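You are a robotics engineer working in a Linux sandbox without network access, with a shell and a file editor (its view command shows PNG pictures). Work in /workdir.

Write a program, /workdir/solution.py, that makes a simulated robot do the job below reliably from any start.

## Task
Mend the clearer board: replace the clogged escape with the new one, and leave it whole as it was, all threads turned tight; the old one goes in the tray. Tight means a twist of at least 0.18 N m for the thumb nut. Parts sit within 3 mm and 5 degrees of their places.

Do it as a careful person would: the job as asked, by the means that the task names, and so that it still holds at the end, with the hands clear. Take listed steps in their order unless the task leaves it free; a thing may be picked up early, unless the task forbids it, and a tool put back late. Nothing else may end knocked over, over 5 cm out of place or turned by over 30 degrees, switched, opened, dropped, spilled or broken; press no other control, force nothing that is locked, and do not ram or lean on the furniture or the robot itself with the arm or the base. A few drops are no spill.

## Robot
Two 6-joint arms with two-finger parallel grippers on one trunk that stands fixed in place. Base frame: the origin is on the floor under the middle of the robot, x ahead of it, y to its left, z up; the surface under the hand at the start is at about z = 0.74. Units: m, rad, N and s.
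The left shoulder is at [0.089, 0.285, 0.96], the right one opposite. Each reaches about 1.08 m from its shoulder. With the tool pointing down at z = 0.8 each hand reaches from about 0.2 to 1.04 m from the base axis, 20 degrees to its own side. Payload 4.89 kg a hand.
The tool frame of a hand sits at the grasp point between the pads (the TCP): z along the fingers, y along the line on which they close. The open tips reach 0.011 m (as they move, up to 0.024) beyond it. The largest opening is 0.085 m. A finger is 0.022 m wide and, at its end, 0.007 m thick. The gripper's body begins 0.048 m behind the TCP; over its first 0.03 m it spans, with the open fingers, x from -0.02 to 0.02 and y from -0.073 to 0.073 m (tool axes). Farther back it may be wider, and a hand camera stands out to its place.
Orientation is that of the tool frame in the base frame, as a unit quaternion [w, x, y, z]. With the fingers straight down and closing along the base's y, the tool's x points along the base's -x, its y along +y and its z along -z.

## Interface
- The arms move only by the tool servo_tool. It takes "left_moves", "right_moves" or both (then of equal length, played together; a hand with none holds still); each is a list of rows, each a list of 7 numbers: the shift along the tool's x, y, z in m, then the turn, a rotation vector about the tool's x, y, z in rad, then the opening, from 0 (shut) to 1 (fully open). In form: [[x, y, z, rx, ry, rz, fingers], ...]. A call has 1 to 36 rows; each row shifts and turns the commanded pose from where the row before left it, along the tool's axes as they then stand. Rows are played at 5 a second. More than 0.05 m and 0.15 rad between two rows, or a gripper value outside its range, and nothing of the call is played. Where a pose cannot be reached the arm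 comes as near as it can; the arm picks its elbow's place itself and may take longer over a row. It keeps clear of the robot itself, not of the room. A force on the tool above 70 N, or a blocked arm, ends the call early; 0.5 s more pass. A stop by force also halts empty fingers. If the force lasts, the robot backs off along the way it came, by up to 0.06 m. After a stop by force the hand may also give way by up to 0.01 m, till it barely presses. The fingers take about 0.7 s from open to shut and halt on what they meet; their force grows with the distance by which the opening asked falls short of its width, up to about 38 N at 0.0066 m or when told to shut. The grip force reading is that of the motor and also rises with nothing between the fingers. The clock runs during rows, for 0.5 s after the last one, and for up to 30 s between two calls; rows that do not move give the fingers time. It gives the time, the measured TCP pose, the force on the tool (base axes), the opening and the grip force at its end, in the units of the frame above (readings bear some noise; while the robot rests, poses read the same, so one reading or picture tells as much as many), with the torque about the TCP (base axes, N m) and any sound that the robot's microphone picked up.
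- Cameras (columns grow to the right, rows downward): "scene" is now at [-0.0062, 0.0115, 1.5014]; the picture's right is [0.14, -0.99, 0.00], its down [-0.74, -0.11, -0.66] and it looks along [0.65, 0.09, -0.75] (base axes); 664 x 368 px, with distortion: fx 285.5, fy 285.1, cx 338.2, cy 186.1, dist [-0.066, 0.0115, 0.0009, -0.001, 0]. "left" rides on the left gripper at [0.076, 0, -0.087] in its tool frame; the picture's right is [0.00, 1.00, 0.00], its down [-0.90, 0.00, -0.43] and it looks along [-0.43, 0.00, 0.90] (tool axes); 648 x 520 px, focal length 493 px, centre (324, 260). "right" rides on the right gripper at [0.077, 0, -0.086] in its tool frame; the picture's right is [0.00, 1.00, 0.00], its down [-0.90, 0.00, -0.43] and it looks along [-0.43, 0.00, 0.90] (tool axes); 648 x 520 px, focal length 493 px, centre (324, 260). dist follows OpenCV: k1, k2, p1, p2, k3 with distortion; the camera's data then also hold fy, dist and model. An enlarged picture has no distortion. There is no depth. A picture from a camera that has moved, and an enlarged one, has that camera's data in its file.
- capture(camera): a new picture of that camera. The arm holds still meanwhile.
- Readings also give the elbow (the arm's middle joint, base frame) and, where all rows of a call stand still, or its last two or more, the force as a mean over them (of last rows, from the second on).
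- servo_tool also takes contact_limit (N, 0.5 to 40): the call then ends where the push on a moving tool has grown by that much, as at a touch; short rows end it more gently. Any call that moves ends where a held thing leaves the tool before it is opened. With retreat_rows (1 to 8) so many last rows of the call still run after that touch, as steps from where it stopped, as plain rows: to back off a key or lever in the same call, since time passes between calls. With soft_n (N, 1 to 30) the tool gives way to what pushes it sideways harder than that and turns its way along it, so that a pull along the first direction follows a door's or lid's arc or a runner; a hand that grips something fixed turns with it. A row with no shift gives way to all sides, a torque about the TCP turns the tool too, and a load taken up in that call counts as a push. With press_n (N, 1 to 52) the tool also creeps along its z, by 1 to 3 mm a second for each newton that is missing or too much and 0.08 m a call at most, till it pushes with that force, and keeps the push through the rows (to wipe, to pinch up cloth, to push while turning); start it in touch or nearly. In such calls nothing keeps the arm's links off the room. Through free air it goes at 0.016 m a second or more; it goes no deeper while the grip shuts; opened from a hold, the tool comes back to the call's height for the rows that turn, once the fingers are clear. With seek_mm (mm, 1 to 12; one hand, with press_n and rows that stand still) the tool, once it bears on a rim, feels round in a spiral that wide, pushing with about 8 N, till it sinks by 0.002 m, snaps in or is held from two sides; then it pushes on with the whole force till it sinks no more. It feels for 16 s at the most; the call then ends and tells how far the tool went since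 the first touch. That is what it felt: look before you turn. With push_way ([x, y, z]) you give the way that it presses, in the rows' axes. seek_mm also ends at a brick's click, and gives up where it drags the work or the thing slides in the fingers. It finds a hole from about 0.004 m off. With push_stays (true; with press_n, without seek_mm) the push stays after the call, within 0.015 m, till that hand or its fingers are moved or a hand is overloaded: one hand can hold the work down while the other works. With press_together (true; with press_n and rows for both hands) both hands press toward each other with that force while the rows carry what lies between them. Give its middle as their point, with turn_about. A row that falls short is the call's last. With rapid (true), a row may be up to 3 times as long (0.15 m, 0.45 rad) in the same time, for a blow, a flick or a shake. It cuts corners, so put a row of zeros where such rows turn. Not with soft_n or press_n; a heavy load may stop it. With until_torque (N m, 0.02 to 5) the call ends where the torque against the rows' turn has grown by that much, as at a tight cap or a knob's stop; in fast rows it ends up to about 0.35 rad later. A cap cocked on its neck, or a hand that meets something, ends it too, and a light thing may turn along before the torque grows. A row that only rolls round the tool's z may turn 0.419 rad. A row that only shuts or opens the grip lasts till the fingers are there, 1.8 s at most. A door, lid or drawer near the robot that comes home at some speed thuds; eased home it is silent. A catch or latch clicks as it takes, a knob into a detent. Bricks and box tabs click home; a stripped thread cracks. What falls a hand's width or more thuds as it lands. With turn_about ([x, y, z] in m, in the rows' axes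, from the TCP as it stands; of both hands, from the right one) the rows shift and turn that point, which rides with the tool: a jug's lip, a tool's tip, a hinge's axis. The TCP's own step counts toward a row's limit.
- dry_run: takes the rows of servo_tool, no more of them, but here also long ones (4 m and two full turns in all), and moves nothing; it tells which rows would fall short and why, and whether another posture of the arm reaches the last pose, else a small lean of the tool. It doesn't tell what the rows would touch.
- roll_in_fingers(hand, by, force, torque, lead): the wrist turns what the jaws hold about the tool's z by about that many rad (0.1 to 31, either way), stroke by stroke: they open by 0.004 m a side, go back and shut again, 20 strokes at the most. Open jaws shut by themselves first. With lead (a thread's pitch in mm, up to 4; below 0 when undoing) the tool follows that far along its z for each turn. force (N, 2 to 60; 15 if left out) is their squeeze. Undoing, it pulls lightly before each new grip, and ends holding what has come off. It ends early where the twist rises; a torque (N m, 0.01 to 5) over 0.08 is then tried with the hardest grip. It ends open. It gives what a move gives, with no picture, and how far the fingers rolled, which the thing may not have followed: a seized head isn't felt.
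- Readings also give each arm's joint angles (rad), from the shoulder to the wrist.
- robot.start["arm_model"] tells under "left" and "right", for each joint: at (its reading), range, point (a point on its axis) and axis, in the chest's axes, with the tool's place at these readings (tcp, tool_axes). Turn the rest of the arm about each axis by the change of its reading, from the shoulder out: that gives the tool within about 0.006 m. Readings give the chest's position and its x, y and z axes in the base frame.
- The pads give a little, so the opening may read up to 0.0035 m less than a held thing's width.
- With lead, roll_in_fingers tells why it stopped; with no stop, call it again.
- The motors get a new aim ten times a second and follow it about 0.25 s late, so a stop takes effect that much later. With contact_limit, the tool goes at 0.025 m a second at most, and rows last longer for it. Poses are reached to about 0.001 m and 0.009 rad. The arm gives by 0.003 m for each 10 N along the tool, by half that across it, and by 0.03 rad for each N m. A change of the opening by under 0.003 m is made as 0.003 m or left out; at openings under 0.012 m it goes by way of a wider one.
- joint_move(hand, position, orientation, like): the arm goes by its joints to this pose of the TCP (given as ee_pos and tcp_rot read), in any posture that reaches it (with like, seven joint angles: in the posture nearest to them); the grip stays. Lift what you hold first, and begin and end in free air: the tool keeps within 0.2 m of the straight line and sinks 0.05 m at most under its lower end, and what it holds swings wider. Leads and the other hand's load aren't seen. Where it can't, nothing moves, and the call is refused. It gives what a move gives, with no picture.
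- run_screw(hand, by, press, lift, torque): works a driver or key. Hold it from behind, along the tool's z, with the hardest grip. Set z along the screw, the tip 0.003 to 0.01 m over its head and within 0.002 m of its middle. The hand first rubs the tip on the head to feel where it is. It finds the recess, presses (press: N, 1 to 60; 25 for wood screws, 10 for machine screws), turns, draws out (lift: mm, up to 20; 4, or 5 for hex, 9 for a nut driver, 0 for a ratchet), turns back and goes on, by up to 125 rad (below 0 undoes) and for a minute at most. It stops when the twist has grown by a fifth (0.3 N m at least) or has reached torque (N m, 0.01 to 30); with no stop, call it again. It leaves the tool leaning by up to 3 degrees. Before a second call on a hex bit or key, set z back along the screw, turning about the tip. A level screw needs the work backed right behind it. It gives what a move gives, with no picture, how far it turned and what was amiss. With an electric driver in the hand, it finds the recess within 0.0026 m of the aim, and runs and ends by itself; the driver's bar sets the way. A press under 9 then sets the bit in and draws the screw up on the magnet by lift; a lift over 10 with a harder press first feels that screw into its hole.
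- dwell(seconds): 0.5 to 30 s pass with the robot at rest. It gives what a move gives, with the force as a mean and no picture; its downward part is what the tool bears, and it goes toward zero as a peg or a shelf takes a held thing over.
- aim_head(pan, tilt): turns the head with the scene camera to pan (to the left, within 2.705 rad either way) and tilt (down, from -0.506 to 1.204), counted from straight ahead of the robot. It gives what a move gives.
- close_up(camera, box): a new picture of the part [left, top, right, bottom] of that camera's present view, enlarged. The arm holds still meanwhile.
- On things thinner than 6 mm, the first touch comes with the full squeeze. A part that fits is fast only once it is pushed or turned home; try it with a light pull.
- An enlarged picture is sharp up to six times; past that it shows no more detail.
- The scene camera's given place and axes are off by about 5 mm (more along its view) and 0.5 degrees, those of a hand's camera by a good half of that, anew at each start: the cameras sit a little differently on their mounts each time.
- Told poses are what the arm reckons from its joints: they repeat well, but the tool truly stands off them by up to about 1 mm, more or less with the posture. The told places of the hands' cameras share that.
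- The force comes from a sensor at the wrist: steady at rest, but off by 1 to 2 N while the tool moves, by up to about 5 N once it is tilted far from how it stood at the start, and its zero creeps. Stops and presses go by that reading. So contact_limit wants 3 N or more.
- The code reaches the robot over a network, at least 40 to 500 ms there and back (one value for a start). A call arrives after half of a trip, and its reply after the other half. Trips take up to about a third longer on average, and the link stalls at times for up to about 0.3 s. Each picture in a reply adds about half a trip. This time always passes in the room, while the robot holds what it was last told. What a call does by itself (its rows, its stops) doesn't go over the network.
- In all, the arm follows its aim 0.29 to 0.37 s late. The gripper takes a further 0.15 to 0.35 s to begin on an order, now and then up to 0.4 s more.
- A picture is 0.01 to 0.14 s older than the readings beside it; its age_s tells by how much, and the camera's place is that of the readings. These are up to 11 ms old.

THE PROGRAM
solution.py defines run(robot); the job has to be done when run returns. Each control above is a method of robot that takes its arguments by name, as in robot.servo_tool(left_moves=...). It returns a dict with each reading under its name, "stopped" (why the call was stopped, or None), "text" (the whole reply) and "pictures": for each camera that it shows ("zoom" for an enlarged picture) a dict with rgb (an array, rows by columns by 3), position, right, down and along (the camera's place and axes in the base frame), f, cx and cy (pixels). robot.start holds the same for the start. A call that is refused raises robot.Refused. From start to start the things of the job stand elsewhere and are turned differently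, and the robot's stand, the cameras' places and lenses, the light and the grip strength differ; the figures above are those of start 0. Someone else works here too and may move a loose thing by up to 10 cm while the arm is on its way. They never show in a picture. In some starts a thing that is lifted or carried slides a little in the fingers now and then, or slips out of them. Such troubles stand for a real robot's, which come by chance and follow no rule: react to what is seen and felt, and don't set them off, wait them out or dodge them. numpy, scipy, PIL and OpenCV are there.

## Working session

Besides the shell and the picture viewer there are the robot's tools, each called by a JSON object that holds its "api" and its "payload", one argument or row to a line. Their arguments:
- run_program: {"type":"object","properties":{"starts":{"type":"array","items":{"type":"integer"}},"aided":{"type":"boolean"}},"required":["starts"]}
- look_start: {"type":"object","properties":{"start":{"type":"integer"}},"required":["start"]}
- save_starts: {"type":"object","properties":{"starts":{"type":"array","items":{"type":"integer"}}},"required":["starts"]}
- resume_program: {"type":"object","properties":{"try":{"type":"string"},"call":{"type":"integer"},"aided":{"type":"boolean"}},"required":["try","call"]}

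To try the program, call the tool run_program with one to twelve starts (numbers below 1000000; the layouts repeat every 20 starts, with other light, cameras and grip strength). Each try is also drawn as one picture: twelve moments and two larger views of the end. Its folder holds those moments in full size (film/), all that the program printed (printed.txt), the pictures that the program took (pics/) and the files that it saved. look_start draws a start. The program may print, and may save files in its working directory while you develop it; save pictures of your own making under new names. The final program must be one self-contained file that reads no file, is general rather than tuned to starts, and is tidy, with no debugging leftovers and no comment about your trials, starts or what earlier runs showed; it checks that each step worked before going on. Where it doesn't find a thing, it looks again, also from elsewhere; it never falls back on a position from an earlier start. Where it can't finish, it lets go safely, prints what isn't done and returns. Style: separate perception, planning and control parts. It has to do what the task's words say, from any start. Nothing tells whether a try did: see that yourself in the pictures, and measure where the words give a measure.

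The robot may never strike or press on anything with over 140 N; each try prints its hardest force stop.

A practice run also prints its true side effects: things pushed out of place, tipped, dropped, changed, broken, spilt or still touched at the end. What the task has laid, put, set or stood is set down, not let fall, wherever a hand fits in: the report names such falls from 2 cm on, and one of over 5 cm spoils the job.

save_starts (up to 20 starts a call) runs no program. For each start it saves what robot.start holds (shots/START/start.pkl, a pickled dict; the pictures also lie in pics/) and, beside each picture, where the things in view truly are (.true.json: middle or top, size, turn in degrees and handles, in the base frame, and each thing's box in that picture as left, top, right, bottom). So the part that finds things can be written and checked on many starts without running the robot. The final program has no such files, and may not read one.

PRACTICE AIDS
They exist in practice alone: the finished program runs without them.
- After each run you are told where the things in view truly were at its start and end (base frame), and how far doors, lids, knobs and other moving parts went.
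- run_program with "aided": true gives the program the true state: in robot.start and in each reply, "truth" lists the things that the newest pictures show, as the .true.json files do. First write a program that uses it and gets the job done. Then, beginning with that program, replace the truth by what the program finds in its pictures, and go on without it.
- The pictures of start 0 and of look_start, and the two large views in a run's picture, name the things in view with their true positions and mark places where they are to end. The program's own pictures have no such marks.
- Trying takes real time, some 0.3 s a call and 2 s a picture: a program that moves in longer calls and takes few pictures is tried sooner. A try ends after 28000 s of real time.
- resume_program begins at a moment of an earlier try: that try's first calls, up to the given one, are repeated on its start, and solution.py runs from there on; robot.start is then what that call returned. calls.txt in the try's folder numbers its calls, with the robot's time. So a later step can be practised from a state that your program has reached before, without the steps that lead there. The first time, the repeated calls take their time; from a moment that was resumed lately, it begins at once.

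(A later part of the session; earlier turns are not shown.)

```bash
cd /workdir; wc -l src/*.py; cat dev/build.sh; cat dev/cfg.json; cat src/g_job.py
```

```text
   92 src/a_head.py
  268 src/b_perception.py
  103 src/c_dots.py
   93 src/d_parts.py
  207 src/e_planning.py
  228 src/f_control.py
  490 src/g_job.py
 1481 total
#!/bin/sh
cd /workdir; cat src/[a-y]_*.py > solution.py; [ "$1" = final ] || cat dev/wrap.py >> solution.py; python3 -c "exec(open('solution.py').read())" && wc -l solution.py
{"mode":"torque"}
# ------------------------------------------------------------------- the job

ATTEMPTS = 8
TIGHT = 0.26        # N m; a margin over the 0.18 asked for


class Job:
    """The steps of the repair."""

    def __init__(self, robot):
        self.head = Head(robot)
        self.left, self.right = Hand(robot, "left"), Hand(robot, "right")
        self.rim = Thing("board", BOARD_EDGES, 0.7, FRAME_TOP - TABLE)
        self.tray = Thing("tray", TRAY_EDGES, 0.7, TRAY_RIM - TABLE)
        self.old, self.new = make_escape("clogged escape", 0.45), make_escape("new escape", 0.55)
        self.cover = make_cover()
        self.nuts = [Nut("left nut", 0.06), Nut("right nut", -0.06)]
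        self.parts = [self.old, self.new, self.cover, *self.nuts]
        self.board = None

    def steps(self):
        """What is to be done, in its order: a name, the hand, and one attempt at it."""
        left, right = self.left, self.right
        return [("gauging the right hand's camera", right, lambda: self.calibrate(right)),
                ("gauging the left hand's camera", left, lambda: self.calibrate(left)),
                ("undoing the left nut", left, lambda: self.take_off_nut(left, self.nuts[0])),
                ("undoing the right nut", left, lambda: self.take_off_nut(left, self.nuts[1])),
                ("taking off the cover", left, lambda: self.take_off_cover(left)),
                ("putting the clogged escape in the tray", right, lambda: self.scrap_old(right)),
                ("fitting the new escape", left, lambda: self.fit(left, self.new, FLOOR)),
                ("fitting the cover", left, lambda: self.fit(left, self.cover, FLOOR + self.new.height)),
                ("tightening the left nut", left, lambda: self.fit_nut(left, 0)),
                ("tightening the right nut", left, lambda: self.fit_nut(left, 1))]

    @property
    def ahead(self):
        """The heading across the board, away from the robot."""
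        return yaw_of(self.board) - np.pi / 2

    def helper_of(self, hand):
        return self.right if hand is self.left else self.left

    def persist(self, hand, action):
        """Do something until it has worked, tidying up and looking again after each setback."""
        for attempt in range(ATTEMPTS):
            self.helper_of(hand).go_home()
            try:
                if attempt:
                    self.free_hand(hand)
                    self.find_board(hand)
                return action()
            except Setback as setback:
                print("Setback:", setback)
        raise Unfinished("there were too many setbacks")

    # ---- finding

    def survey(self):
        """Find the board, the new escape and the tray roughly, with the hands out of the way."""
        for hand in (self.left, self.right):
            hand.go_home()
        rim = self.head.search(self.rim)
        if rim is None:
            raise Unfinished("the board is nowhere to be seen")
        self.board = board_like(rim)
        self.old.pose = levelled(self.board, FLOOR + self.old.height)
        for nut, stud in zip(self.nuts, studs_of(self.board)):
            nut.pose = levelled(stud, COVER_TOP + nut.height)
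        for thing in (self.new, self.tray):
            thing.pose = self.head.search(thing, self.beside_board)

    def beside_board(self, points):
        return ~within(self.board, points, 0.24, 0.125)

    def place_board(self, pose):
        """Take on a new measure of the board; what lies on it has moved along."""
        shift = board_like(pose) @ inv(self.board)
        for part in self.parts:
            if part.pose is not None and on_board(self.board, part.pose):
                part.pose = shift @ part.pose
        self.board = board_like(pose)

    def find_board(self, hand):
        self.rim.pose = levelled(self.board, FRAME_TOP)
        self.place_board(self.locate(hand, self.rim, self.ahead, 0.28))

    def find_seated_cover(self, hand, height):
        self.cover.pose = levelled(self.board, COVER_TOP)
        self.place_board(self.locate(hand, self.cover, self.ahead, height))
        self.cover.pose = levelled(self.board, COVER_TOP)

    def calibrate(self, hand):
        """Learn how a hand's camera sits, from the perforations of the fixed cover."""
        self.find_seated_cover(hand, 0.15)
        cover, tools, views = levelled(self.board, COVER_TOP), [], []
        for pose in calibration_poses(cover, self.ahead):
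            hand.move(pose, exact=False)
            tools.append(hand.pose)
            views.append(hand.look())
        sightings = [(view, *dots) for view in views if (dots := cover_dots(view, cover)) is not None]
        if len(sightings) < 6:
            raise Setback("the cover's perforations do not show")
        mount, cover, misfit = fit_mount(sightings, cover)
        if misfit > 1.0:
            raise Setback("the views of the cover disagree")
        hand.adjust(mount, fit_offset(tools, views), COVER_TOP - cover[2, 3])
        self.place_board(cover)
        hand.brass = nut_tint(views, [nut.pose for nut in self.nuts])

    def locate(self, hand, thing, heading, height):
        """Bring the hand over a flat thing and tell its pose as seen from there."""
        for expected in self.guesses(hand, thing):
            for _ in range(3):
                pose = None if expected is None else self.inspect(hand, thing, expected, heading, height)
                if pose is None:
                    break
                turn = wrap(yaw_of(pose) - yaw_of(expected), np.pi)
                if norm(pose[:3, 3] - expected[:3, 3]) < 0.02 and abs(turn) < 0.3:
                    thing.pose, thing.fallen = pose, False
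                    return pose
                expected = pose
        raise Setback(f"the {thing.name} is nowhere to be seen")

    def guesses(self, hand, thing):
        """Where a thing may be: at its last place, or where it shows from higher up or to the head."""
        yield thing.pose
        for number, spot in enumerate(search_spots(self.board, self.board if thing.pose is None else thing.pose)):
            hand.travel(viewpoint(levelled(spot, FLOOR), 0.14 + thing.edges.radius, 0.0), exact=False)
            yield self.spot(hand.look(), thing, thing.stances(spot, leaning=False), 0.12, FREE)
            if number == 0:
                hand.go_home()
                yield self.head.search(thing, self.beside_board if thing in (self.tray, self.new) else None)

    def inspect(self, hand, thing, expected, heading, height):
        """Look for a thing from close above a place."""
        if isinstance(thing, Part):
            heading = yaw_of(turned_for(thing, expected, heading) @ thing.nominal)
        hand.travel(viewpoint(expected, height, heading), exact=False)
        view = hand.look()
        pose = None if thing.fallen else self.spot(view, thing, [expected], 0.03, LYING)
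        return self.spot(view, thing, thing.stances(expected, leaning=True), 0.06, FREE) if pose is None else pose

    def twin_of(self, thing):
        """The other part that looks like this one, if there is one."""
        return next((part for part in self.parts if part is not thing and part.edges is thing.edges), None)

    def spot(self, view, thing, planes, reach, free):
        """A thing's pose in a view, apart from its twin, or None."""
        twin = self.twin_of(thing)
        allowed = None if twin is None or twin.pose is None else lambda points: apart(view, points, twin.pose)
        return sight(view, thing, planes, reach, free=free if isinstance(thing, Part) else LYING, allowed=allowed)

    def find_nut(self, hand, nut):
        """Look round for a nut's tint; measure where it is and how it is tilted from two sides."""
        twin = raised(self.twin_of(nut).pose, -HEAD_HEIGHT / 2)
        last = raised(nut.pose, -HEAD_HEIGHT / 2)
        for number, spot in enumerate([last] + search_spots(self.board, last)):
            hand.travel(viewpoint(levelled(spot, last[2, 3]), 0.16 if number else 0.085, self.ahead, 0.05), exact=False)
            view = hand.look()
            places = [place for place in nut_places(view, hand.brass, last)
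                      if apart(view, place[:3, 3], twin) and within(self.board, place[:3, 3], 0.4, 0.2)]
            for place in places[:3]:
                views = []
                for aside in (0.05, -0.05):
                    hand.travel(viewpoint(place, 0.085, self.ahead + (0, 0.8, -0.8)[number % 3], aside), exact=False)
                    views.append(hand.look(place[:3, 3], 0.035))
                found = nut_between(views, hand.brass, place)
                if found is not None and gap(found[0], twin) > 0.012:
                    nut.pose, nut.tilt = found
                    return
        raise Setback(f"the {nut.name} is nowhere to be seen")

    def find_studs(self, hand, target, which=(0, 1)):
        """Measure the board anew by its studs, looking past the held part."""
        part = hand.load
        tool = levelled(target, OVER_STUDS + part.height) @ part.grasp
        axes = frame(yaw=yaw_of(tool))[:3, :2]
        studs = studs_of(self.board)
        for index in which:
            ahead = (studs[index] - tool)[:3, 3] @ axes[:, 0]
            hand.move(frame(*axes @ np.add(part.sight_line, [ahead, 0])) @ tool, pace=0.025)
            seen = find_circle(hand.look(studs[index][:3, 3], 0.016), STUD_EDGES, studs[index], 0.009)
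            if seen is None:
                raise Setback("a stud is not where the board was last seen")
            shift = frame(*(seen - studs[index])[:2, 3])
            for moved in (0, 1) if index == which[0] else (index,):
                studs[moved] = shift @ studs[moved]
        if abs(gap(*studs) - STUD_SPAN) > 0.001:
            raise Setback("the studs were not seen at their true distance")
        self.place_board(board_from(*studs))

    def check_grasp(self, hand):
        """Measure how the held part sits in the fingers."""
        part = hand.load
        expected = hand.pose @ inv(part.grasp)
        if part.round:
            pose = find_circle(hand.look(expected[:3, 3], 0.016), BORE_EDGES, expected, 0.003)
            if pose is None or gap(pose, expected) > 0.0015:
                raise Setback(f"the {part.name} has slid in the fingers")
        else:
            guesses = [lean for up in (0, -0.005, 0.005, -0.01) for lean in leanings(raised(expected, up))]
            pose = sight(hand.look(), part, guesses, 0.015, 0.1, FREE)
            if pose is None:
                raise Setback(f"the {part.name} is not seen in the fingers")
        part.grasp = inv(pose) @ hand.pose

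    # ---- handling

    def reach_round(self, hand, part, goal):
        """Put the open fingers round a part, with the tool at a goal."""
        hand.set_fingers(part.width + (0.008 if part.round else 0.014))
        hand.move(raised(goal, 0.03))
        if hand.feel_to(goal, pace=0.004) and hand.pose[2, 3] > goal[2, 3] + 0.004:
            raise Setback(f"the fingers met something beside the {part.name}")

    def grasp(self, hand, part, goal):
        self.reach_round(hand, part, goal)
        hand.close_on(part)
        part.grasp = inv(part.pose) @ hand.pose

    def pick(self, hand, part, heading):
        """Take an escape or the cover up, and see how it sits in the fingers."""
        hand.set_fingers(max(hand.opening, part.width + 0.014))
        part.pose = turned_for(part, self.locate(hand, part, heading, 0.08), heading)
        self.grasp(hand, part, part.pose @ part.nominal)
        self.lift(hand)
        self.check_grasp(hand)

    def pick_nut(self, hand, nut):
        """Take a nut up: undo it if it is on a stud, and stand it up first if it has tipped over."""
        hand.set_fingers(max(hand.opening, nut.width + 0.014))
        self.find_seated_cover(hand, 0.08)
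        for _ in range(8):
            self.find_nut(hand, nut)
            stand = self.board @ STAND
            yaw = yaw_of(nut.pose if nut.on_side else stand)
            if nut.tilt < 0.3 and any(gap(nut.pose, stud) < 0.004 for stud in studs_of(self.board)):
                self.unscrew(hand, nut)
            elif not nut.upright and gap(nut.pose, stand) < 0.02 and abs(wrap(yaw - yaw_of(stand))) < 0.35:
                self.turn_up(hand, nut, yaw)
                continue
            else:
                nut.pose = frame(*nut.pose[:3, 3], yaw)
                self.grasp(hand, nut, nut_grasp(self.board, nut, self.twin_of(nut), self.ahead))
            self.lift(hand)
            if nut.upright and norm((inv(nut.grasp) @ nut.nominal)[:3, 3]) < 0.003:
                return
            backward = abs(wrap(yaw_of(stand @ nut.grasp) - self.ahead)) > 2.2
            self.set_down(hand, stand @ frame(yaw=np.pi * backward))
        raise Setback(f"the {nut.name} cannot be stood up")

    def turn_up(self, hand, nut, yaw):
        """Take a tipped nut with the hand leaning, swing the hand over, and set the nut down again."""
        before, after = righting(nut, yaw)
        self.grasp(hand, nut, before)
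        hand.move(raised(before, 0.015), raised(after, 0.015))
        hand.feel_to(raised(after, -0.003), pace=0.0015)
        hand.let_go()
        hand.rise(0.04)

    def lift(self, hand):
        """Raise the held part until it is clear, unless it is held fast."""
        part, start = hand.load, hand.aim
        pose = hand.pose @ inv(part.grasp)
        rise = clearance(self.board, pose) + part.height - pose[2, 3]
        if rise > 0.001 and hand.feel_to(raised(start, rise), limit=5.0, pace=0.005):
            hand.feel_to(start, limit=15.0)
            self.release(hand)
            raise Setback(f"the {part.name} is held fast")

    def carry(self, hand, target):
        """Bring the held part over a place."""
        part = hand.load
        for pose in loaded_route(self.board, part, hand.aim @ inv(part.grasp), target):
            hand.move(pose @ part.grasp, pace=0.025)

    def lower(self, hand, target):
        """Lower the held part toward a pose until it bears."""
        goal = target @ hand.load.grasp
        hand.move(raised(goal, hand.aim[2, 3] - goal[2, 3]))
        hand.feel_to(raised(goal, -0.008), pace=0.0015)

    def bears_at(self, hand, target):
        """Whether the lowered part has come to bear at a pose's height, even if it slid on the way."""
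        def there():
            return abs((hand.pose @ inv(hand.load.grasp) - target)[2, 3]) < 0.002

        if not there():
            self.check_grasp(hand)
        return there()

    def release(self, hand):
        hand.load.pose = hand.pose @ inv(hand.load.grasp)
        hand.let_go()
        hand.rise(0.03)

    def set_down(self, hand, target):
        part = hand.load
        self.carry(hand, target)
        self.lower(hand, target)
        self.release(hand)
        part.pose = levelled(part.pose, target[2, 3])

    def lay_aside(self, hand):
        """Set the held part down at its place of rest on the board's floor."""
        part = hand.load
        lengthwise = part.edges is ESCAPE_EDGES
        self.set_down(hand, turned_for(part, self.board @ part.rest, self.ahead - lengthwise * hand.sign * np.pi / 2))

    def free_hand(self, hand):
        """After a setback: let go of a nut that is on its thread, and set anything else down."""
        if hand.load is None:
            return
        if hand.load.threaded:
            self.release(hand)
        elif tilt_of(hand.aim) > 0.4:
            hand.put_down()
        else:
            self.lift(hand)
            self.lay_aside(hand)

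    def hold_board(self, hand):
        """Have the other hand hold the board down, which would turn along with a tight nut."""
        self.helper_of(hand).press(raised(self.board @ CORNER, TIPS) @ DOWN, 20.0)

    # ---- taking apart

    def take_off_nut(self, hand, nut):
        self.pick_nut(hand, nut)
        self.lay_aside(hand)

    def unscrew(self, hand, nut):
        """Undo a nut stroke by stroke, until it comes away."""
        nut.pose, nut.tilt = turned_for(nut, nut.pose, self.ahead), 0.0
        self.reach_round(hand, nut, nut.pose @ nut.nominal)
        self.hold_board(hand)
        for _ in range(14):
            self.regrip(hand, nut, -hand.SWING)
            self.turn_nut(hand, 2 * hand.SWING)
            self.helper_of(hand).go_home()
            if not self.held_by_thread(hand):
                return
        raise Unfinished(f"the {nut.name} does not come off")

    def regrip(self, hand, nut, wound):
        """Take a fresh hold of a nut on its thread, with the wrist at that angle."""
        if hand.load is not None:
            hand.let_go()
        hand.wind(wound, (nut.pose @ nut.nominal)[2, 3])
        nut.threaded = True
        hand.close_on(nut)

    def turn_nut(self, hand, angle, **options):
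        """Turn the held nut along its thread. Tells whether that was cut short."""
        nut, before = hand.load, hand.wound
        stopped = hand.roll(angle, LEAD, **options)
        underside = nut.pose[2, 3] - nut.height + LEAD * (hand.wound - before)
        nut.pose = levelled(nut.pose, np.clip(underside, COVER_TOP, THREAD_START) + nut.height)
        return stopped

    def held_by_thread(self, hand):
        """Pull lightly at the held nut; if it is fast, come back."""
        hand.load.threaded = False
        for steps in (1, 2, 3):
            hand.nudge(0.002)
            if hand.pull > 3.0:
                hand.load.threaded = True
                hand.nudge(-0.002 * steps)
                return True
        return False

    def take_off_cover(self, hand):
        self.pick(hand, self.cover, self.ahead)
        self.lay_aside(hand)

    def scrap_old(self, hand):
        old = self.old
        hand.set_fingers(hand.FULL)
        self.find_tray(hand)
        self.pick(hand, old, self.ahead + np.pi / 2)
        target = turned_for(old, levelled(self.tray.pose, TRAY_FLOOR + old.height), np.pi / 4)
        self.carry(hand, target)
        self.check_grasp(hand)
        self.lower(hand, target)
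        if not self.bears_at(hand, target):
            raise Setback("the tray's floor was not felt")
        self.release(hand)
        self.locate(hand, old, hand.heading, 0.1)
        self.find_tray(hand)
        if not in_tray(self.tray.pose, old.pose):
            raise Setback(f"the {old.name} does not lie in the tray")

    def find_tray(self, hand):
        yaw = 0.0 if self.tray.pose is None else yaw_of(self.tray.pose)
        self.locate(hand, self.tray, wrap(yaw + np.pi / 4, np.pi) + np.pi / 4, 0.18)

    # ---- putting together

    def fit(self, hand, part, underside):
        """Slide the new escape or the cover down over both studs."""
        lengthwise = part is self.new

        def seat():
            heading = self.ahead - lengthwise * np.pi / 2
            return turned_for(part, levelled(self.board, underside + part.height), heading)

        self.pick(hand, part, -np.pi / 4 if lengthwise else self.ahead)
        self.carry(hand, seat())
        for _ in range(3):
            self.find_studs(hand, seat())
            self.check_grasp(hand)
            self.lower(hand, seat())
            if self.bears_at(hand, seat()):
                break
            self.lift(hand)
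        else:
            raise Setback(f"the {part.name} does not slide over the studs")
        self.release(hand)
        if gap(self.locate(hand, part, hand.heading, 0.08), self.board) > 0.003:
            raise Setback(f"the {part.name} does not sit in its place")

    def fit_nut(self, hand, index):
        nut = self.nuts[index]

        def over_stud():
            pose = raised(studs_of(self.board)[index], nut.height)
            return turned_for(nut, pose, min(hand.SWING - 0.15 - hand.bearing, 2.9))

        self.pick_nut(hand, nut)
        self.carry(hand, over_stud())
        for _ in range(3):
            self.find_studs(hand, over_stud(), [index])
            self.check_grasp(hand)
            self.lower(hand, over_stud())
            hand.roll(-hand.SWING - hand.wound, pace=0.3, press_n=4)
            if self.held_by_thread(hand):
                break
            self.lift(hand)
        else:
            raise Setback(f"the {nut.name} does not take the thread")
        nut.pose = levelled(over_stud(), THREAD_START + nut.height - 0.001)
        self.run_down(hand, nut)
        self.release(hand)

    def run_down(self, hand, nut):
        """Turn a started nut, stroke by stroke, until it bears on the cover and is tight."""
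        self.regrip(hand, nut, hand.SWING)
        self.hold_board(hand)
        for _ in range(16):
            stopped = self.turn_nut(hand, -hand.SWING - hand.wound, pace=0.3, until_torque=0.1)
            self.regrip(hand, nut, hand.SWING)
            if stopped and self.tighten(hand):
                if nut.pose[2, 3] > COVER_TOP + nut.height + 0.0015:
                    raise Setback(f"the {nut.name} jams on its thread")
                return
        raise Setback(f"the {nut.name} does not get tight")

    def tighten(self, hand):
        """Turn on in small steps for as long as the twist grows. Tells whether the nut got tight."""
        twists = []
        while len(twists) < 8 or max(twists[-4:]) > max(twists[:-4]) + 0.015:
            self.turn_nut(hand, -0.06)
            twists.append(hand.twist)
            if min(twists[-2:]) > TIGHT - 0.02 and hand.twist > TIGHT:
                return True
        return np.median(twists[-5:]) > TIGHT - 0.04

    def withdraw(self):
        """Set down whatever is still held, and take the hands clear."""
        for hand in (self.left, self.right):
            try:
                self.free_hand(hand)
            except Setback:
                if hand.load is not None:
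                    hand.put_down()
            hand.go_home()


def run(robot):
    job = Job(robot)
    steps = job.steps()
    try:
        job.survey()
        while steps:
            print(steps[0][0])
            job.persist(*steps[0][1:])
            steps.pop(0)
    except (Unfinished, Setback, robot.Refused) as trouble:
        print(f"Stopped, as {trouble}. Not done: {', '.join(step[0] for step in steps)}.")
    job.withdraw()
```

```bash
cd /workdir; cat src/f_control.py; cat dev/wrap.py
```

```text
# ------------------------------------------------------------------- control


class Setback(Exception):
    """A step went wrong in a way that another attempt may put right."""


class Unfinished(Exception):
    """The job cannot be completed."""


def zoomed(robot, camera, view, point, half):
    """An enlarged picture that reaches half to either side of a point."""
    wide = np.clip(half * view.scale(point), view.size[0] / 12, view.size[0] / 2)
    corner = wide * view.size / view.size[0]
    middle = np.clip(view.project(point), corner, view.size - corner)
    box = [int(round(v)) for v in (*(middle - corner), *(middle + corner))]
    return robot.close_up(camera=camera, box=box)["pictures"]["zoom"]


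class Head:
    """The scene camera."""

    def __init__(self, robot):
        self.robot = robot

    def search(self, thing, allowed=None):
        """The likeliest rough pose of a thing anywhere on the table, or None."""
        best, most = None, 0.45
        for pan in (0.0, -0.45, 0.45):
            self.robot.aim_head(pan=pan, tilt=0.88)
            whole = View(self.robot.capture(camera="scene")["pictures"]["scene"])
            table, tried = frame(0.6, 0, TABLE + thing.height), []
            for rough, support in find_outline(whole, thing.edges, [table], 0.65, count=8, allowed=allowed):
                if support < 0.3 or any(gap(rough, other) < 0.04 for other in tried):
                    continue
                tried.append(rough)
                near = View(zoomed(self.robot, "scene", whole, rough[:3, 3], 2.2 * thing.edges.radius))
                for pose, support in find_outline(near, thing.edges, [rough], 0.05, allowed=allowed):
                    if support > most:
                        best, most = pose, support
                if most > 0.8:
                    return best
        return best


class Hand:
    """One arm with its gripper and camera."""

    FULL = 0.085
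    SWING = 2.85    # how far the wrist is turned either way

    def __init__(self, robot, side):
        self.robot, self.side = robot, side
        self.sign = 1 if side == "left" else -1
        self.mount = np.eye(4)      # the camera's true pose in its told one
        self.level = np.zeros(3)    # added to the camera's told places
        self.offset = np.zeros(3)   # added to the tool's told places
        self.brass = None           # the nuts' tint as this camera sees it
        self.load = None
        self.idle = np.zeros(2)     # the upward force and the twist that the empty hand reads
        self.read(robot.start)
        self.aim, self.opening = self.pose, min(self.width, self.FULL)
        self.picture = robot.start["pictures"][side]
        self.camera = inv(self.pose) @ View(self.picture).told
        self.shoulder = np.array(robot.start["arm_model"][side]["point"][0][:2])
        self.home = frame(0.5, 0.6 * self.sign, CRUISE) @ DOWN

    def read(self, reply):
        w, x, y, z = reply[self.side + "_tcp_rot"]
        told = motion(np.r_[reply[self.side + "_ee_pos"], Rotation.from_quat([x, y, z, w]).as_rotvec()])
        self.pose = frame(*self.offset) @ told
        self.width = reply[self.side + "_grip_width"]
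        self.strain = np.array([reply[self.side + "_ft_force"][2], reply[self.side + "_ft_torque"][2]])
        joints = self.sign * np.array(reply[self.side + "_joint angles"])
        self.wound = joints[-1]     # grows as the tool turns anticlockwise, seen from above
        self.bearing = joints[0]

    @property
    def heading(self):
        """The tool's yaw, counted on past half a turn."""
        rough = self.wound - self.bearing
        return rough + wrap(yaw_of(self.aim) - rough)

    @property
    def pull(self):
        return self.idle[0] - self.strain[0]

    @property
    def twist(self):
        return self.strain[1] - self.idle[1]

    def adjust(self, mount, offset, rise):
        """Take on a calibration, so that the tool's and the camera's places agree with each other and the table."""
        shift = frame(*offset + [0, 0, rise])
        self.mount = mount
        self.level[2] += rise
        self.offset += shift[:3, 3]
        self.pose, self.aim = shift @ self.pose, shift @ self.aim

    def play(self, steps, **options):
        """Play steps of the tool. Tells whether they were cut short."""
        for first in range(0, len(steps), 36):
            part = steps[first:first + 36]
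            rows = [[*map(float, step), self.opening / self.FULL] for step in part]
            reply = self.robot.servo_tool(**{self.side + "_moves": rows}, **options)
            self.read(reply)
            if reply["stopped"] or "press_n" in options:
                self.aim = self.pose
                return bool(reply["stopped"])
            for step in part:
                self.aim = self.aim @ motion(step)
        return False

    def steps_through(self, poses, pace, turn):
        """Steps in straight lines through poses; the tool never turns by way of the back."""
        steps, start, heading = [], self.aim, self.heading
        for end in poses:
            swing = yaw_of(end) - heading
            if abs(wrap(swing)) < 0.1:
                swing = wrap(swing)
            upright = frame(yaw=-heading) @ start
            lean = step_of(inv(upright) @ frame(yaw=-yaw_of(end)) @ end)[3:]
            shift = end[:3, 3] - start[:3, 3]
            count = int(max(norm(shift) / pace, (abs(swing) + norm(lean)) / turn)) + 1
            origin = start[:3, 3]
            for share in np.arange(1, count + 1) / count:
                pose = frame(yaw=heading + share * swing) @ upright @ motion(np.r_[0, 0, 0, share * lean])
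                pose[:3, 3] = origin + share * shift
                steps.append(step_of(inv(start) @ pose))
                start = pose
            steps.append(np.zeros(6))
            heading += swing
        return steps

    def move(self, *poses, pace=0.045, exact=True):
        """Go through poses in free air."""
        stopped = self.play(self.steps_through(poses, pace, 0.14))
        self.check_load()
        miss = step_of(inv(self.aim) @ self.pose)
        small = norm(miss[:3]) < 0.002 and norm(miss[3:]) < 0.02
        self.aim = self.aim @ motion(0.3 * miss) if small else self.pose
        if stopped or (exact and norm(self.pose[:3, 3] - poses[-1][:3, 3]) > 0.01):
            raise Setback(f"the {self.side} hand did not get where it was sent")

    def travel(self, target, exact=True):
        self.move(*empty_route(self.aim, target, self.shoulder), exact=exact)

    def go_home(self):
        if norm(self.pose[:3, 3] - self.home[:3, 3]) > 0.02:
            self.play(self.steps_through(empty_route(self.aim, self.home, self.shoulder), 0.045, 0.14))

    def rise(self, by):
        self.move(raised(self.aim, by), pace=0.01)

    def feel_to(self, target, limit=4.0, pace=0.002):
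        """Go slowly toward a pose. Tells whether something was touched on the way."""
        touched = self.play(self.steps_through([target], pace, 0.05), contact_limit=limit)
        self.check_load()
        return touched

    def press(self, target, force):
        """Bring the shut fingers down at a pose and leave them pressing there."""
        self.set_fingers(0.0)
        self.travel(raised(target, 0.02))
        if not self.feel_to(raised(target, -0.008)) or abs((self.pose - target)[2, 3]) > 0.005:
            raise Setback(f"the {self.side} hand found nothing to press on")
        self.play([np.zeros(6)] * 8, press_n=force, push_stays=True)

    def roll(self, angle, lead=0.0, pace=0.41, **options):
        """Turn about the tool's axis, anticlockwise from above, rising by lead for each radian."""
        count = int(abs(angle) / pace) + 1
        stopped = self.play([np.array([0, 0, -lead, 0, 0, -1]) * angle / count] * count, **options)
        self.check_load()
        return stopped

    def nudge(self, up):
        """A short step up or down, and time to settle."""
        self.play([np.array([0, 0, -up, 0, 0, 0])] + [np.zeros(6)] * 2)
        self.check_load()

    def wind(self, wound, height):
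        """Turn the empty hand's wrist to an angle, and set its height anew."""
        angle = wound - self.wound
        count = int(abs(angle) / 0.41) + 1
        self.play([np.array([0, 0, self.pose[2, 3] - height, 0, 0, -angle]) / count] * count)
        self.aim = self.pose

    def set_fingers(self, opening):
        if opening != self.opening:
            self.opening = opening
            self.play([np.zeros(6)])

    def close_on(self, part):
        self.idle = self.strain
        self.set_fingers(part.squeeze)
        self.load = part
        self.check_load()

    def let_go(self):
        part, self.load = self.load, None
        part.grasp, part.threaded = part.nominal, False
        self.set_fingers(min(max(part.width, self.width) + 0.012, self.FULL))

    def put_down(self):
        """Lower what is held until it bears, wherever that is, and let go."""
        if self.width > self.opening + 0.002:
            self.play(self.steps_through([raised(self.aim, -0.06)], 0.002, 0.05), contact_limit=4.0)
        self.let_go()

    def check_load(self):
        part = self.load
        if part is not None and not part.least_width - 0.003 < self.width < part.width + 0.003:
            part.pose, part.fallen = self.pose @ inv(part.grasp), True
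            self.put_down()
            raise Setback(f"the {part.name} is not between the fingers as it should be")

    def look(self, point=None, half=None):
        """A view from the hand's camera, enlarged round a point if one is given."""
        if point is None:
            picture = self.robot.capture(camera=self.side)["pictures"][self.side]
        else:
            expected = View(self.picture)
            expected.pose = self.pose @ self.camera @ self.mount
            picture = zoomed(self.robot, self.side, expected, point, half)
        return View({**picture, "position": picture["position"] + self.level}, self.mount)




# ---- development logging
import pickle, sys, traceback, builtins, json, zlib
np.set_printoptions(precision=2, suppress=True, linewidth=200)
CFG = json.load(open('/workdir/dev/cfg.json'))
_SEEN = set(); _LOG = []; _TXT = []; _N = [0]; _JOB = []; _RNG = []; _TRUTH = {}
def dbg(*a): _TXT.append(f'[{_N[0]}] ' + ' '.join(str(x) for x in a))
def print(*a):
    dbg('>>>', *a)
    if CFG.get('verbose') or str(a[0]).startswith(('Setback', 'Stopped', '#')): builtins.print(f'[{_N[0]}]', *a)
def _p(T): return None if T is None else '(%.1f %.1f %.1f | %.1f tilt %.1f)' % (*T[:3, 3] * 1e3, np.degrees(yaw_of(T)), np.degrees(np.arccos(np.clip(T[2, 2], -1, 1))))
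class _Spy:
    def __init__(self, robot): self._r = robot; self.start = robot.start; self.Refused = robot.Refused; self.drops = 0
    def raw(self, name, kw):
        r = getattr(self._r, name)(**kw); _N[0] += 1
        _LOG.append((_N[0], name, kw, {k: v for k, v in r.items() if k != 'pictures'}))
        h = 'left' if 'left_moves' in kw else 'right' if 'right_moves' in kw else None
        if h:
            rows = np.array(kw[h + '_moves'])
            extra = [l for l in r['text'].split('\n') if not l.startswith(('left', 'right', 'chest', 'head', 'time_s', 'stopped in'))]
            dbg('  ', h[0], 't%.0f' % r['time_s'], len(rows), 'rows', {k: v for k, v in kw.items() if 'moves' not in k} or '', np.array(r[h + '_ee_pos']) * 1e3, 'j7', r[h + '_joint angles'][-1], 'F', r[h + '_ft_force'], 'Tz', r[h + '_ft_torque'][2], 'w', r[h + '_grip_width'], r[h + '_grasp_force'], (r['stopped'] or '').replace('the force on the tool changed by as much as was asked', 'TOUCH').split('; the commanded')[0][:120], extra or '')
        elif 'truth' in r and name != 'aim_head':
            now = {(t['name'][:7], *t['centre'], t['yaw'], t.get('tilt')) for t in r['truth'] if 'centre' in t and t['name'][:4] in ('clea', 'new ', 'perf', 'thum', 'clog', 'tray')}
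            if now - _SEEN: dbg('   TRUE', sorted(now - _SEEN)); _SEEN.update(now)
        return r
    def __getattr__(self, name):
        def call(**kw):
            h = 'left' if 'left_moves' in kw else 'right' if 'right_moves' in kw else None
            if h and CFG.get('drop') and _JOB and self.drops < CFG.get('most', 5):
                hand = getattr(_JOB[0], h); rows = np.array(kw[h + '_moves']); rng = _RNG[0]; part = hand.load
                way = norm(rows[:, :3], axis=1).sum()
                if part is not None and not part.threaded and 'press_n' not in kw and way > 0.005 and any(w in part.name for w in CFG.get('which', [''])) and rng.random() < CFG['drop'] * (0.4 + way / 0.1):
                    k = int(rng.integers(0, max(1, len(rows) - 1))); self.drops += 1
                    cut = np.r_[rows, np.c_[np.zeros((4, 6)), np.full(4, rows[0, 6])]][:k + 3].copy(); cut[k:, 6] = (part.width + 0.008) / 0.085
                    print('# injected drop of', part.name)
                    self.raw(name, {**kw, h + '_moves': cut[:36].tolist()})
                    r = dict(self.raw(name, {h + '_moves': [[0] * 6 + [float(cut[-1, 6])]] * 2}))
                    r['stopped'] = 'the held thing left the tool'; r[h + '_grip_width'] = hand.opening
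                    return r
            return self.raw(name, kw)
        return call
_fo = find_outline
_names = {id(v): k for k, v in list(globals().items()) if isinstance(v, Outline)}
def find_outline(view, outline, planes, reach, *a, **k):
    r = _fo(view, outline, planes, reach, *a, **k)
    _LOG.append((_N[0], 'find', dict(pose=view.pose, outline=_names[id(outline)], plane=planes[0], planes=planes, reach=reach, a=a), r))
    if not _IN[0]: dbg('  find', _names[id(outline)], _p(planes[0]), [round(float(q), 2) for _, q in r[:4]], _p(r[0][0]) if r else None)
    return r
_IN = [0]; _si = sight
def sight(view, thing, guesses, *a, **k):
    _IN[0] = 1; n = len(_LOG); r = _si(view, thing, guesses, *a, **k); _IN[0] = 0
    dbg('  sight', thing.name, len(guesses), _p(guesses[len(guesses) // 6]), '->', _p(r), [[round(float(q), 2) for _, q in e[3][:3]] for e in _LOG[n:]]); return r
_nb = nut_between
def nut_between(*a):
    r = _nb(*a); dbg('between', r and (_p(r[0]), 'TILT %.0f' % np.degrees(r[1]))); return r
_fo2 = fit_offset
def fit_offset(*a):
    r = _fo2(*a); dbg('offset', r * 1e3); return r
_fm = fit_mount
def fit_mount(s, c):
    r = _fm(s, c); dbg('MOUNT', len(s), step_of(r[0]) * 1e3, _p(r[1]), 'rms %.2f' % r[2]); return r
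def _trace(cls, name, after):
    f = getattr(cls, name)
    def g(self, *a, **k):
        r = f(self, *a, **k); dbg(name, after(self, r, *a)); return r
    setattr(cls, name, g)
_trace(Job, 'check_grasp', lambda s, r, h, *a: (h.load.name, step_of(inv(h.load.grasp) @ h.load.nominal) * [1e3, 1e3, 1e3, 57.3, 57.3, 57.3]))
_trace(Job, 'lower', lambda s, r, h, t: (h.load.name, round(float((h.pose @ inv(h.load.grasp) - t)[2, 3]) * 1e3, 1)))
_trace(Job, 'find_studs', lambda s, r, *a: _p(s.board))
_trace(Job, 'turn_up', lambda s, r, *a: '')
_init = Job.__init__
def _init2(self, robot): _init(self, robot); _JOB.append(self)
Job.__init__ = _init2
_steps = Job.steps
def _scenario(job):
    steps, L, rng, nut = _steps(job), job.left, _RNG[0], job.nuts[0]
    def drop():
        if L.load is None: return
        spot = studs_of(job.board)[0] @ frame(*rng.uniform([-0.02, -0.065], [0.07, 0.065]), 0.012 + 0.015, 0)
        lean = rng.uniform(0, 0.9) * (rng.random() < 0.7)
        L.move(frame(*spot[:3, 3], job.ahead + rng.uniform(-1, 1)) @ raised(pitched(lean), 0.006 * (lean > 0)) @ nut.nominal)
        nut.pose, nut.fallen = levelled(spot), True; print('# drop'); L.let_go(); L.play([np.zeros(6)] * 5)
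    def breakaway(nut):
        job.find_nut(L, nut); nut.pose = turned_for(nut, nut.pose, job.ahead); job.reach_round(L, nut, nut.pose @ nut.nominal)
        job.regrip(L, nut, 0.0); tw = []
        for _ in range(14): job.turn_nut(L, 0.06); tw.append(round(-L.twist * 100))
        job.release(L); print('# breakaway', nut.name, tw)
    def meas():
        r = L.robot.dwell(seconds=1.0); return r['left_ft_torque'][2]
    def sweep(nut, step, n):
        job.find_nut(L, nut); nut.pose = turned_for(nut, nut.pose, job.ahead); job.reach_round(L, nut, nut.pose @ nut.nominal)
        job.hold_board(L); L.wind(0.0, (nut.pose @ nut.nominal)[2, 3]); z = np.mean([meas() for _ in range(3)]); job.regrip(L, nut, 0.0); tw = []
        for _ in range(n): job.turn_nut(L, step); tw.append(round(100 * (L.strain[1] - z)))
        job.release(L); print('# sweep', nut.name, step, tw)
    if CFG.get('mode') == 'torque':
        a, b = job.nuts
        return [steps[0], steps[1], ('s', L, lambda: sweep(a, 0.04, 20)), ('s', L, lambda: sweep(a, -0.06, 32)), ('s', L, lambda: sweep(a, 0.04, 26)), ('off', L, lambda: job.take_off_nut(L, b)), ('on', L, lambda: job.fit_nut(L, 1)), ('s', L, lambda: sweep(b, 0.04, 24))]
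    if CFG.get('mode') == 'nutdrop':
        pick = ('pick', L, lambda: job.pick_nut(L, nut))
        return [steps[1], pick] + [('drop', L, drop), pick] * CFG['n'] + [('aside', L, lambda: job.lay_aside(L)), steps[8]] + [('undo', L, lambda n=n: breakaway(n)) for n in job.nuts]
    return steps
Job.steps = _scenario
_run = run
def run(robot):
    _RNG.append(np.random.default_rng(zlib.crc32(robot.start['pictures']['left']['rgb'].tobytes()) + CFG.get('seed', 0)))
    try: _run(_Spy(robot))
    except Exception: builtins.print(traceback.format_exc()[-700:]); dbg(traceback.format_exc())
    open('dbg.txt', 'w').write('\n'.join(_TXT)); pickle.dump(_LOG, open('log.pkl', 'wb'))
```

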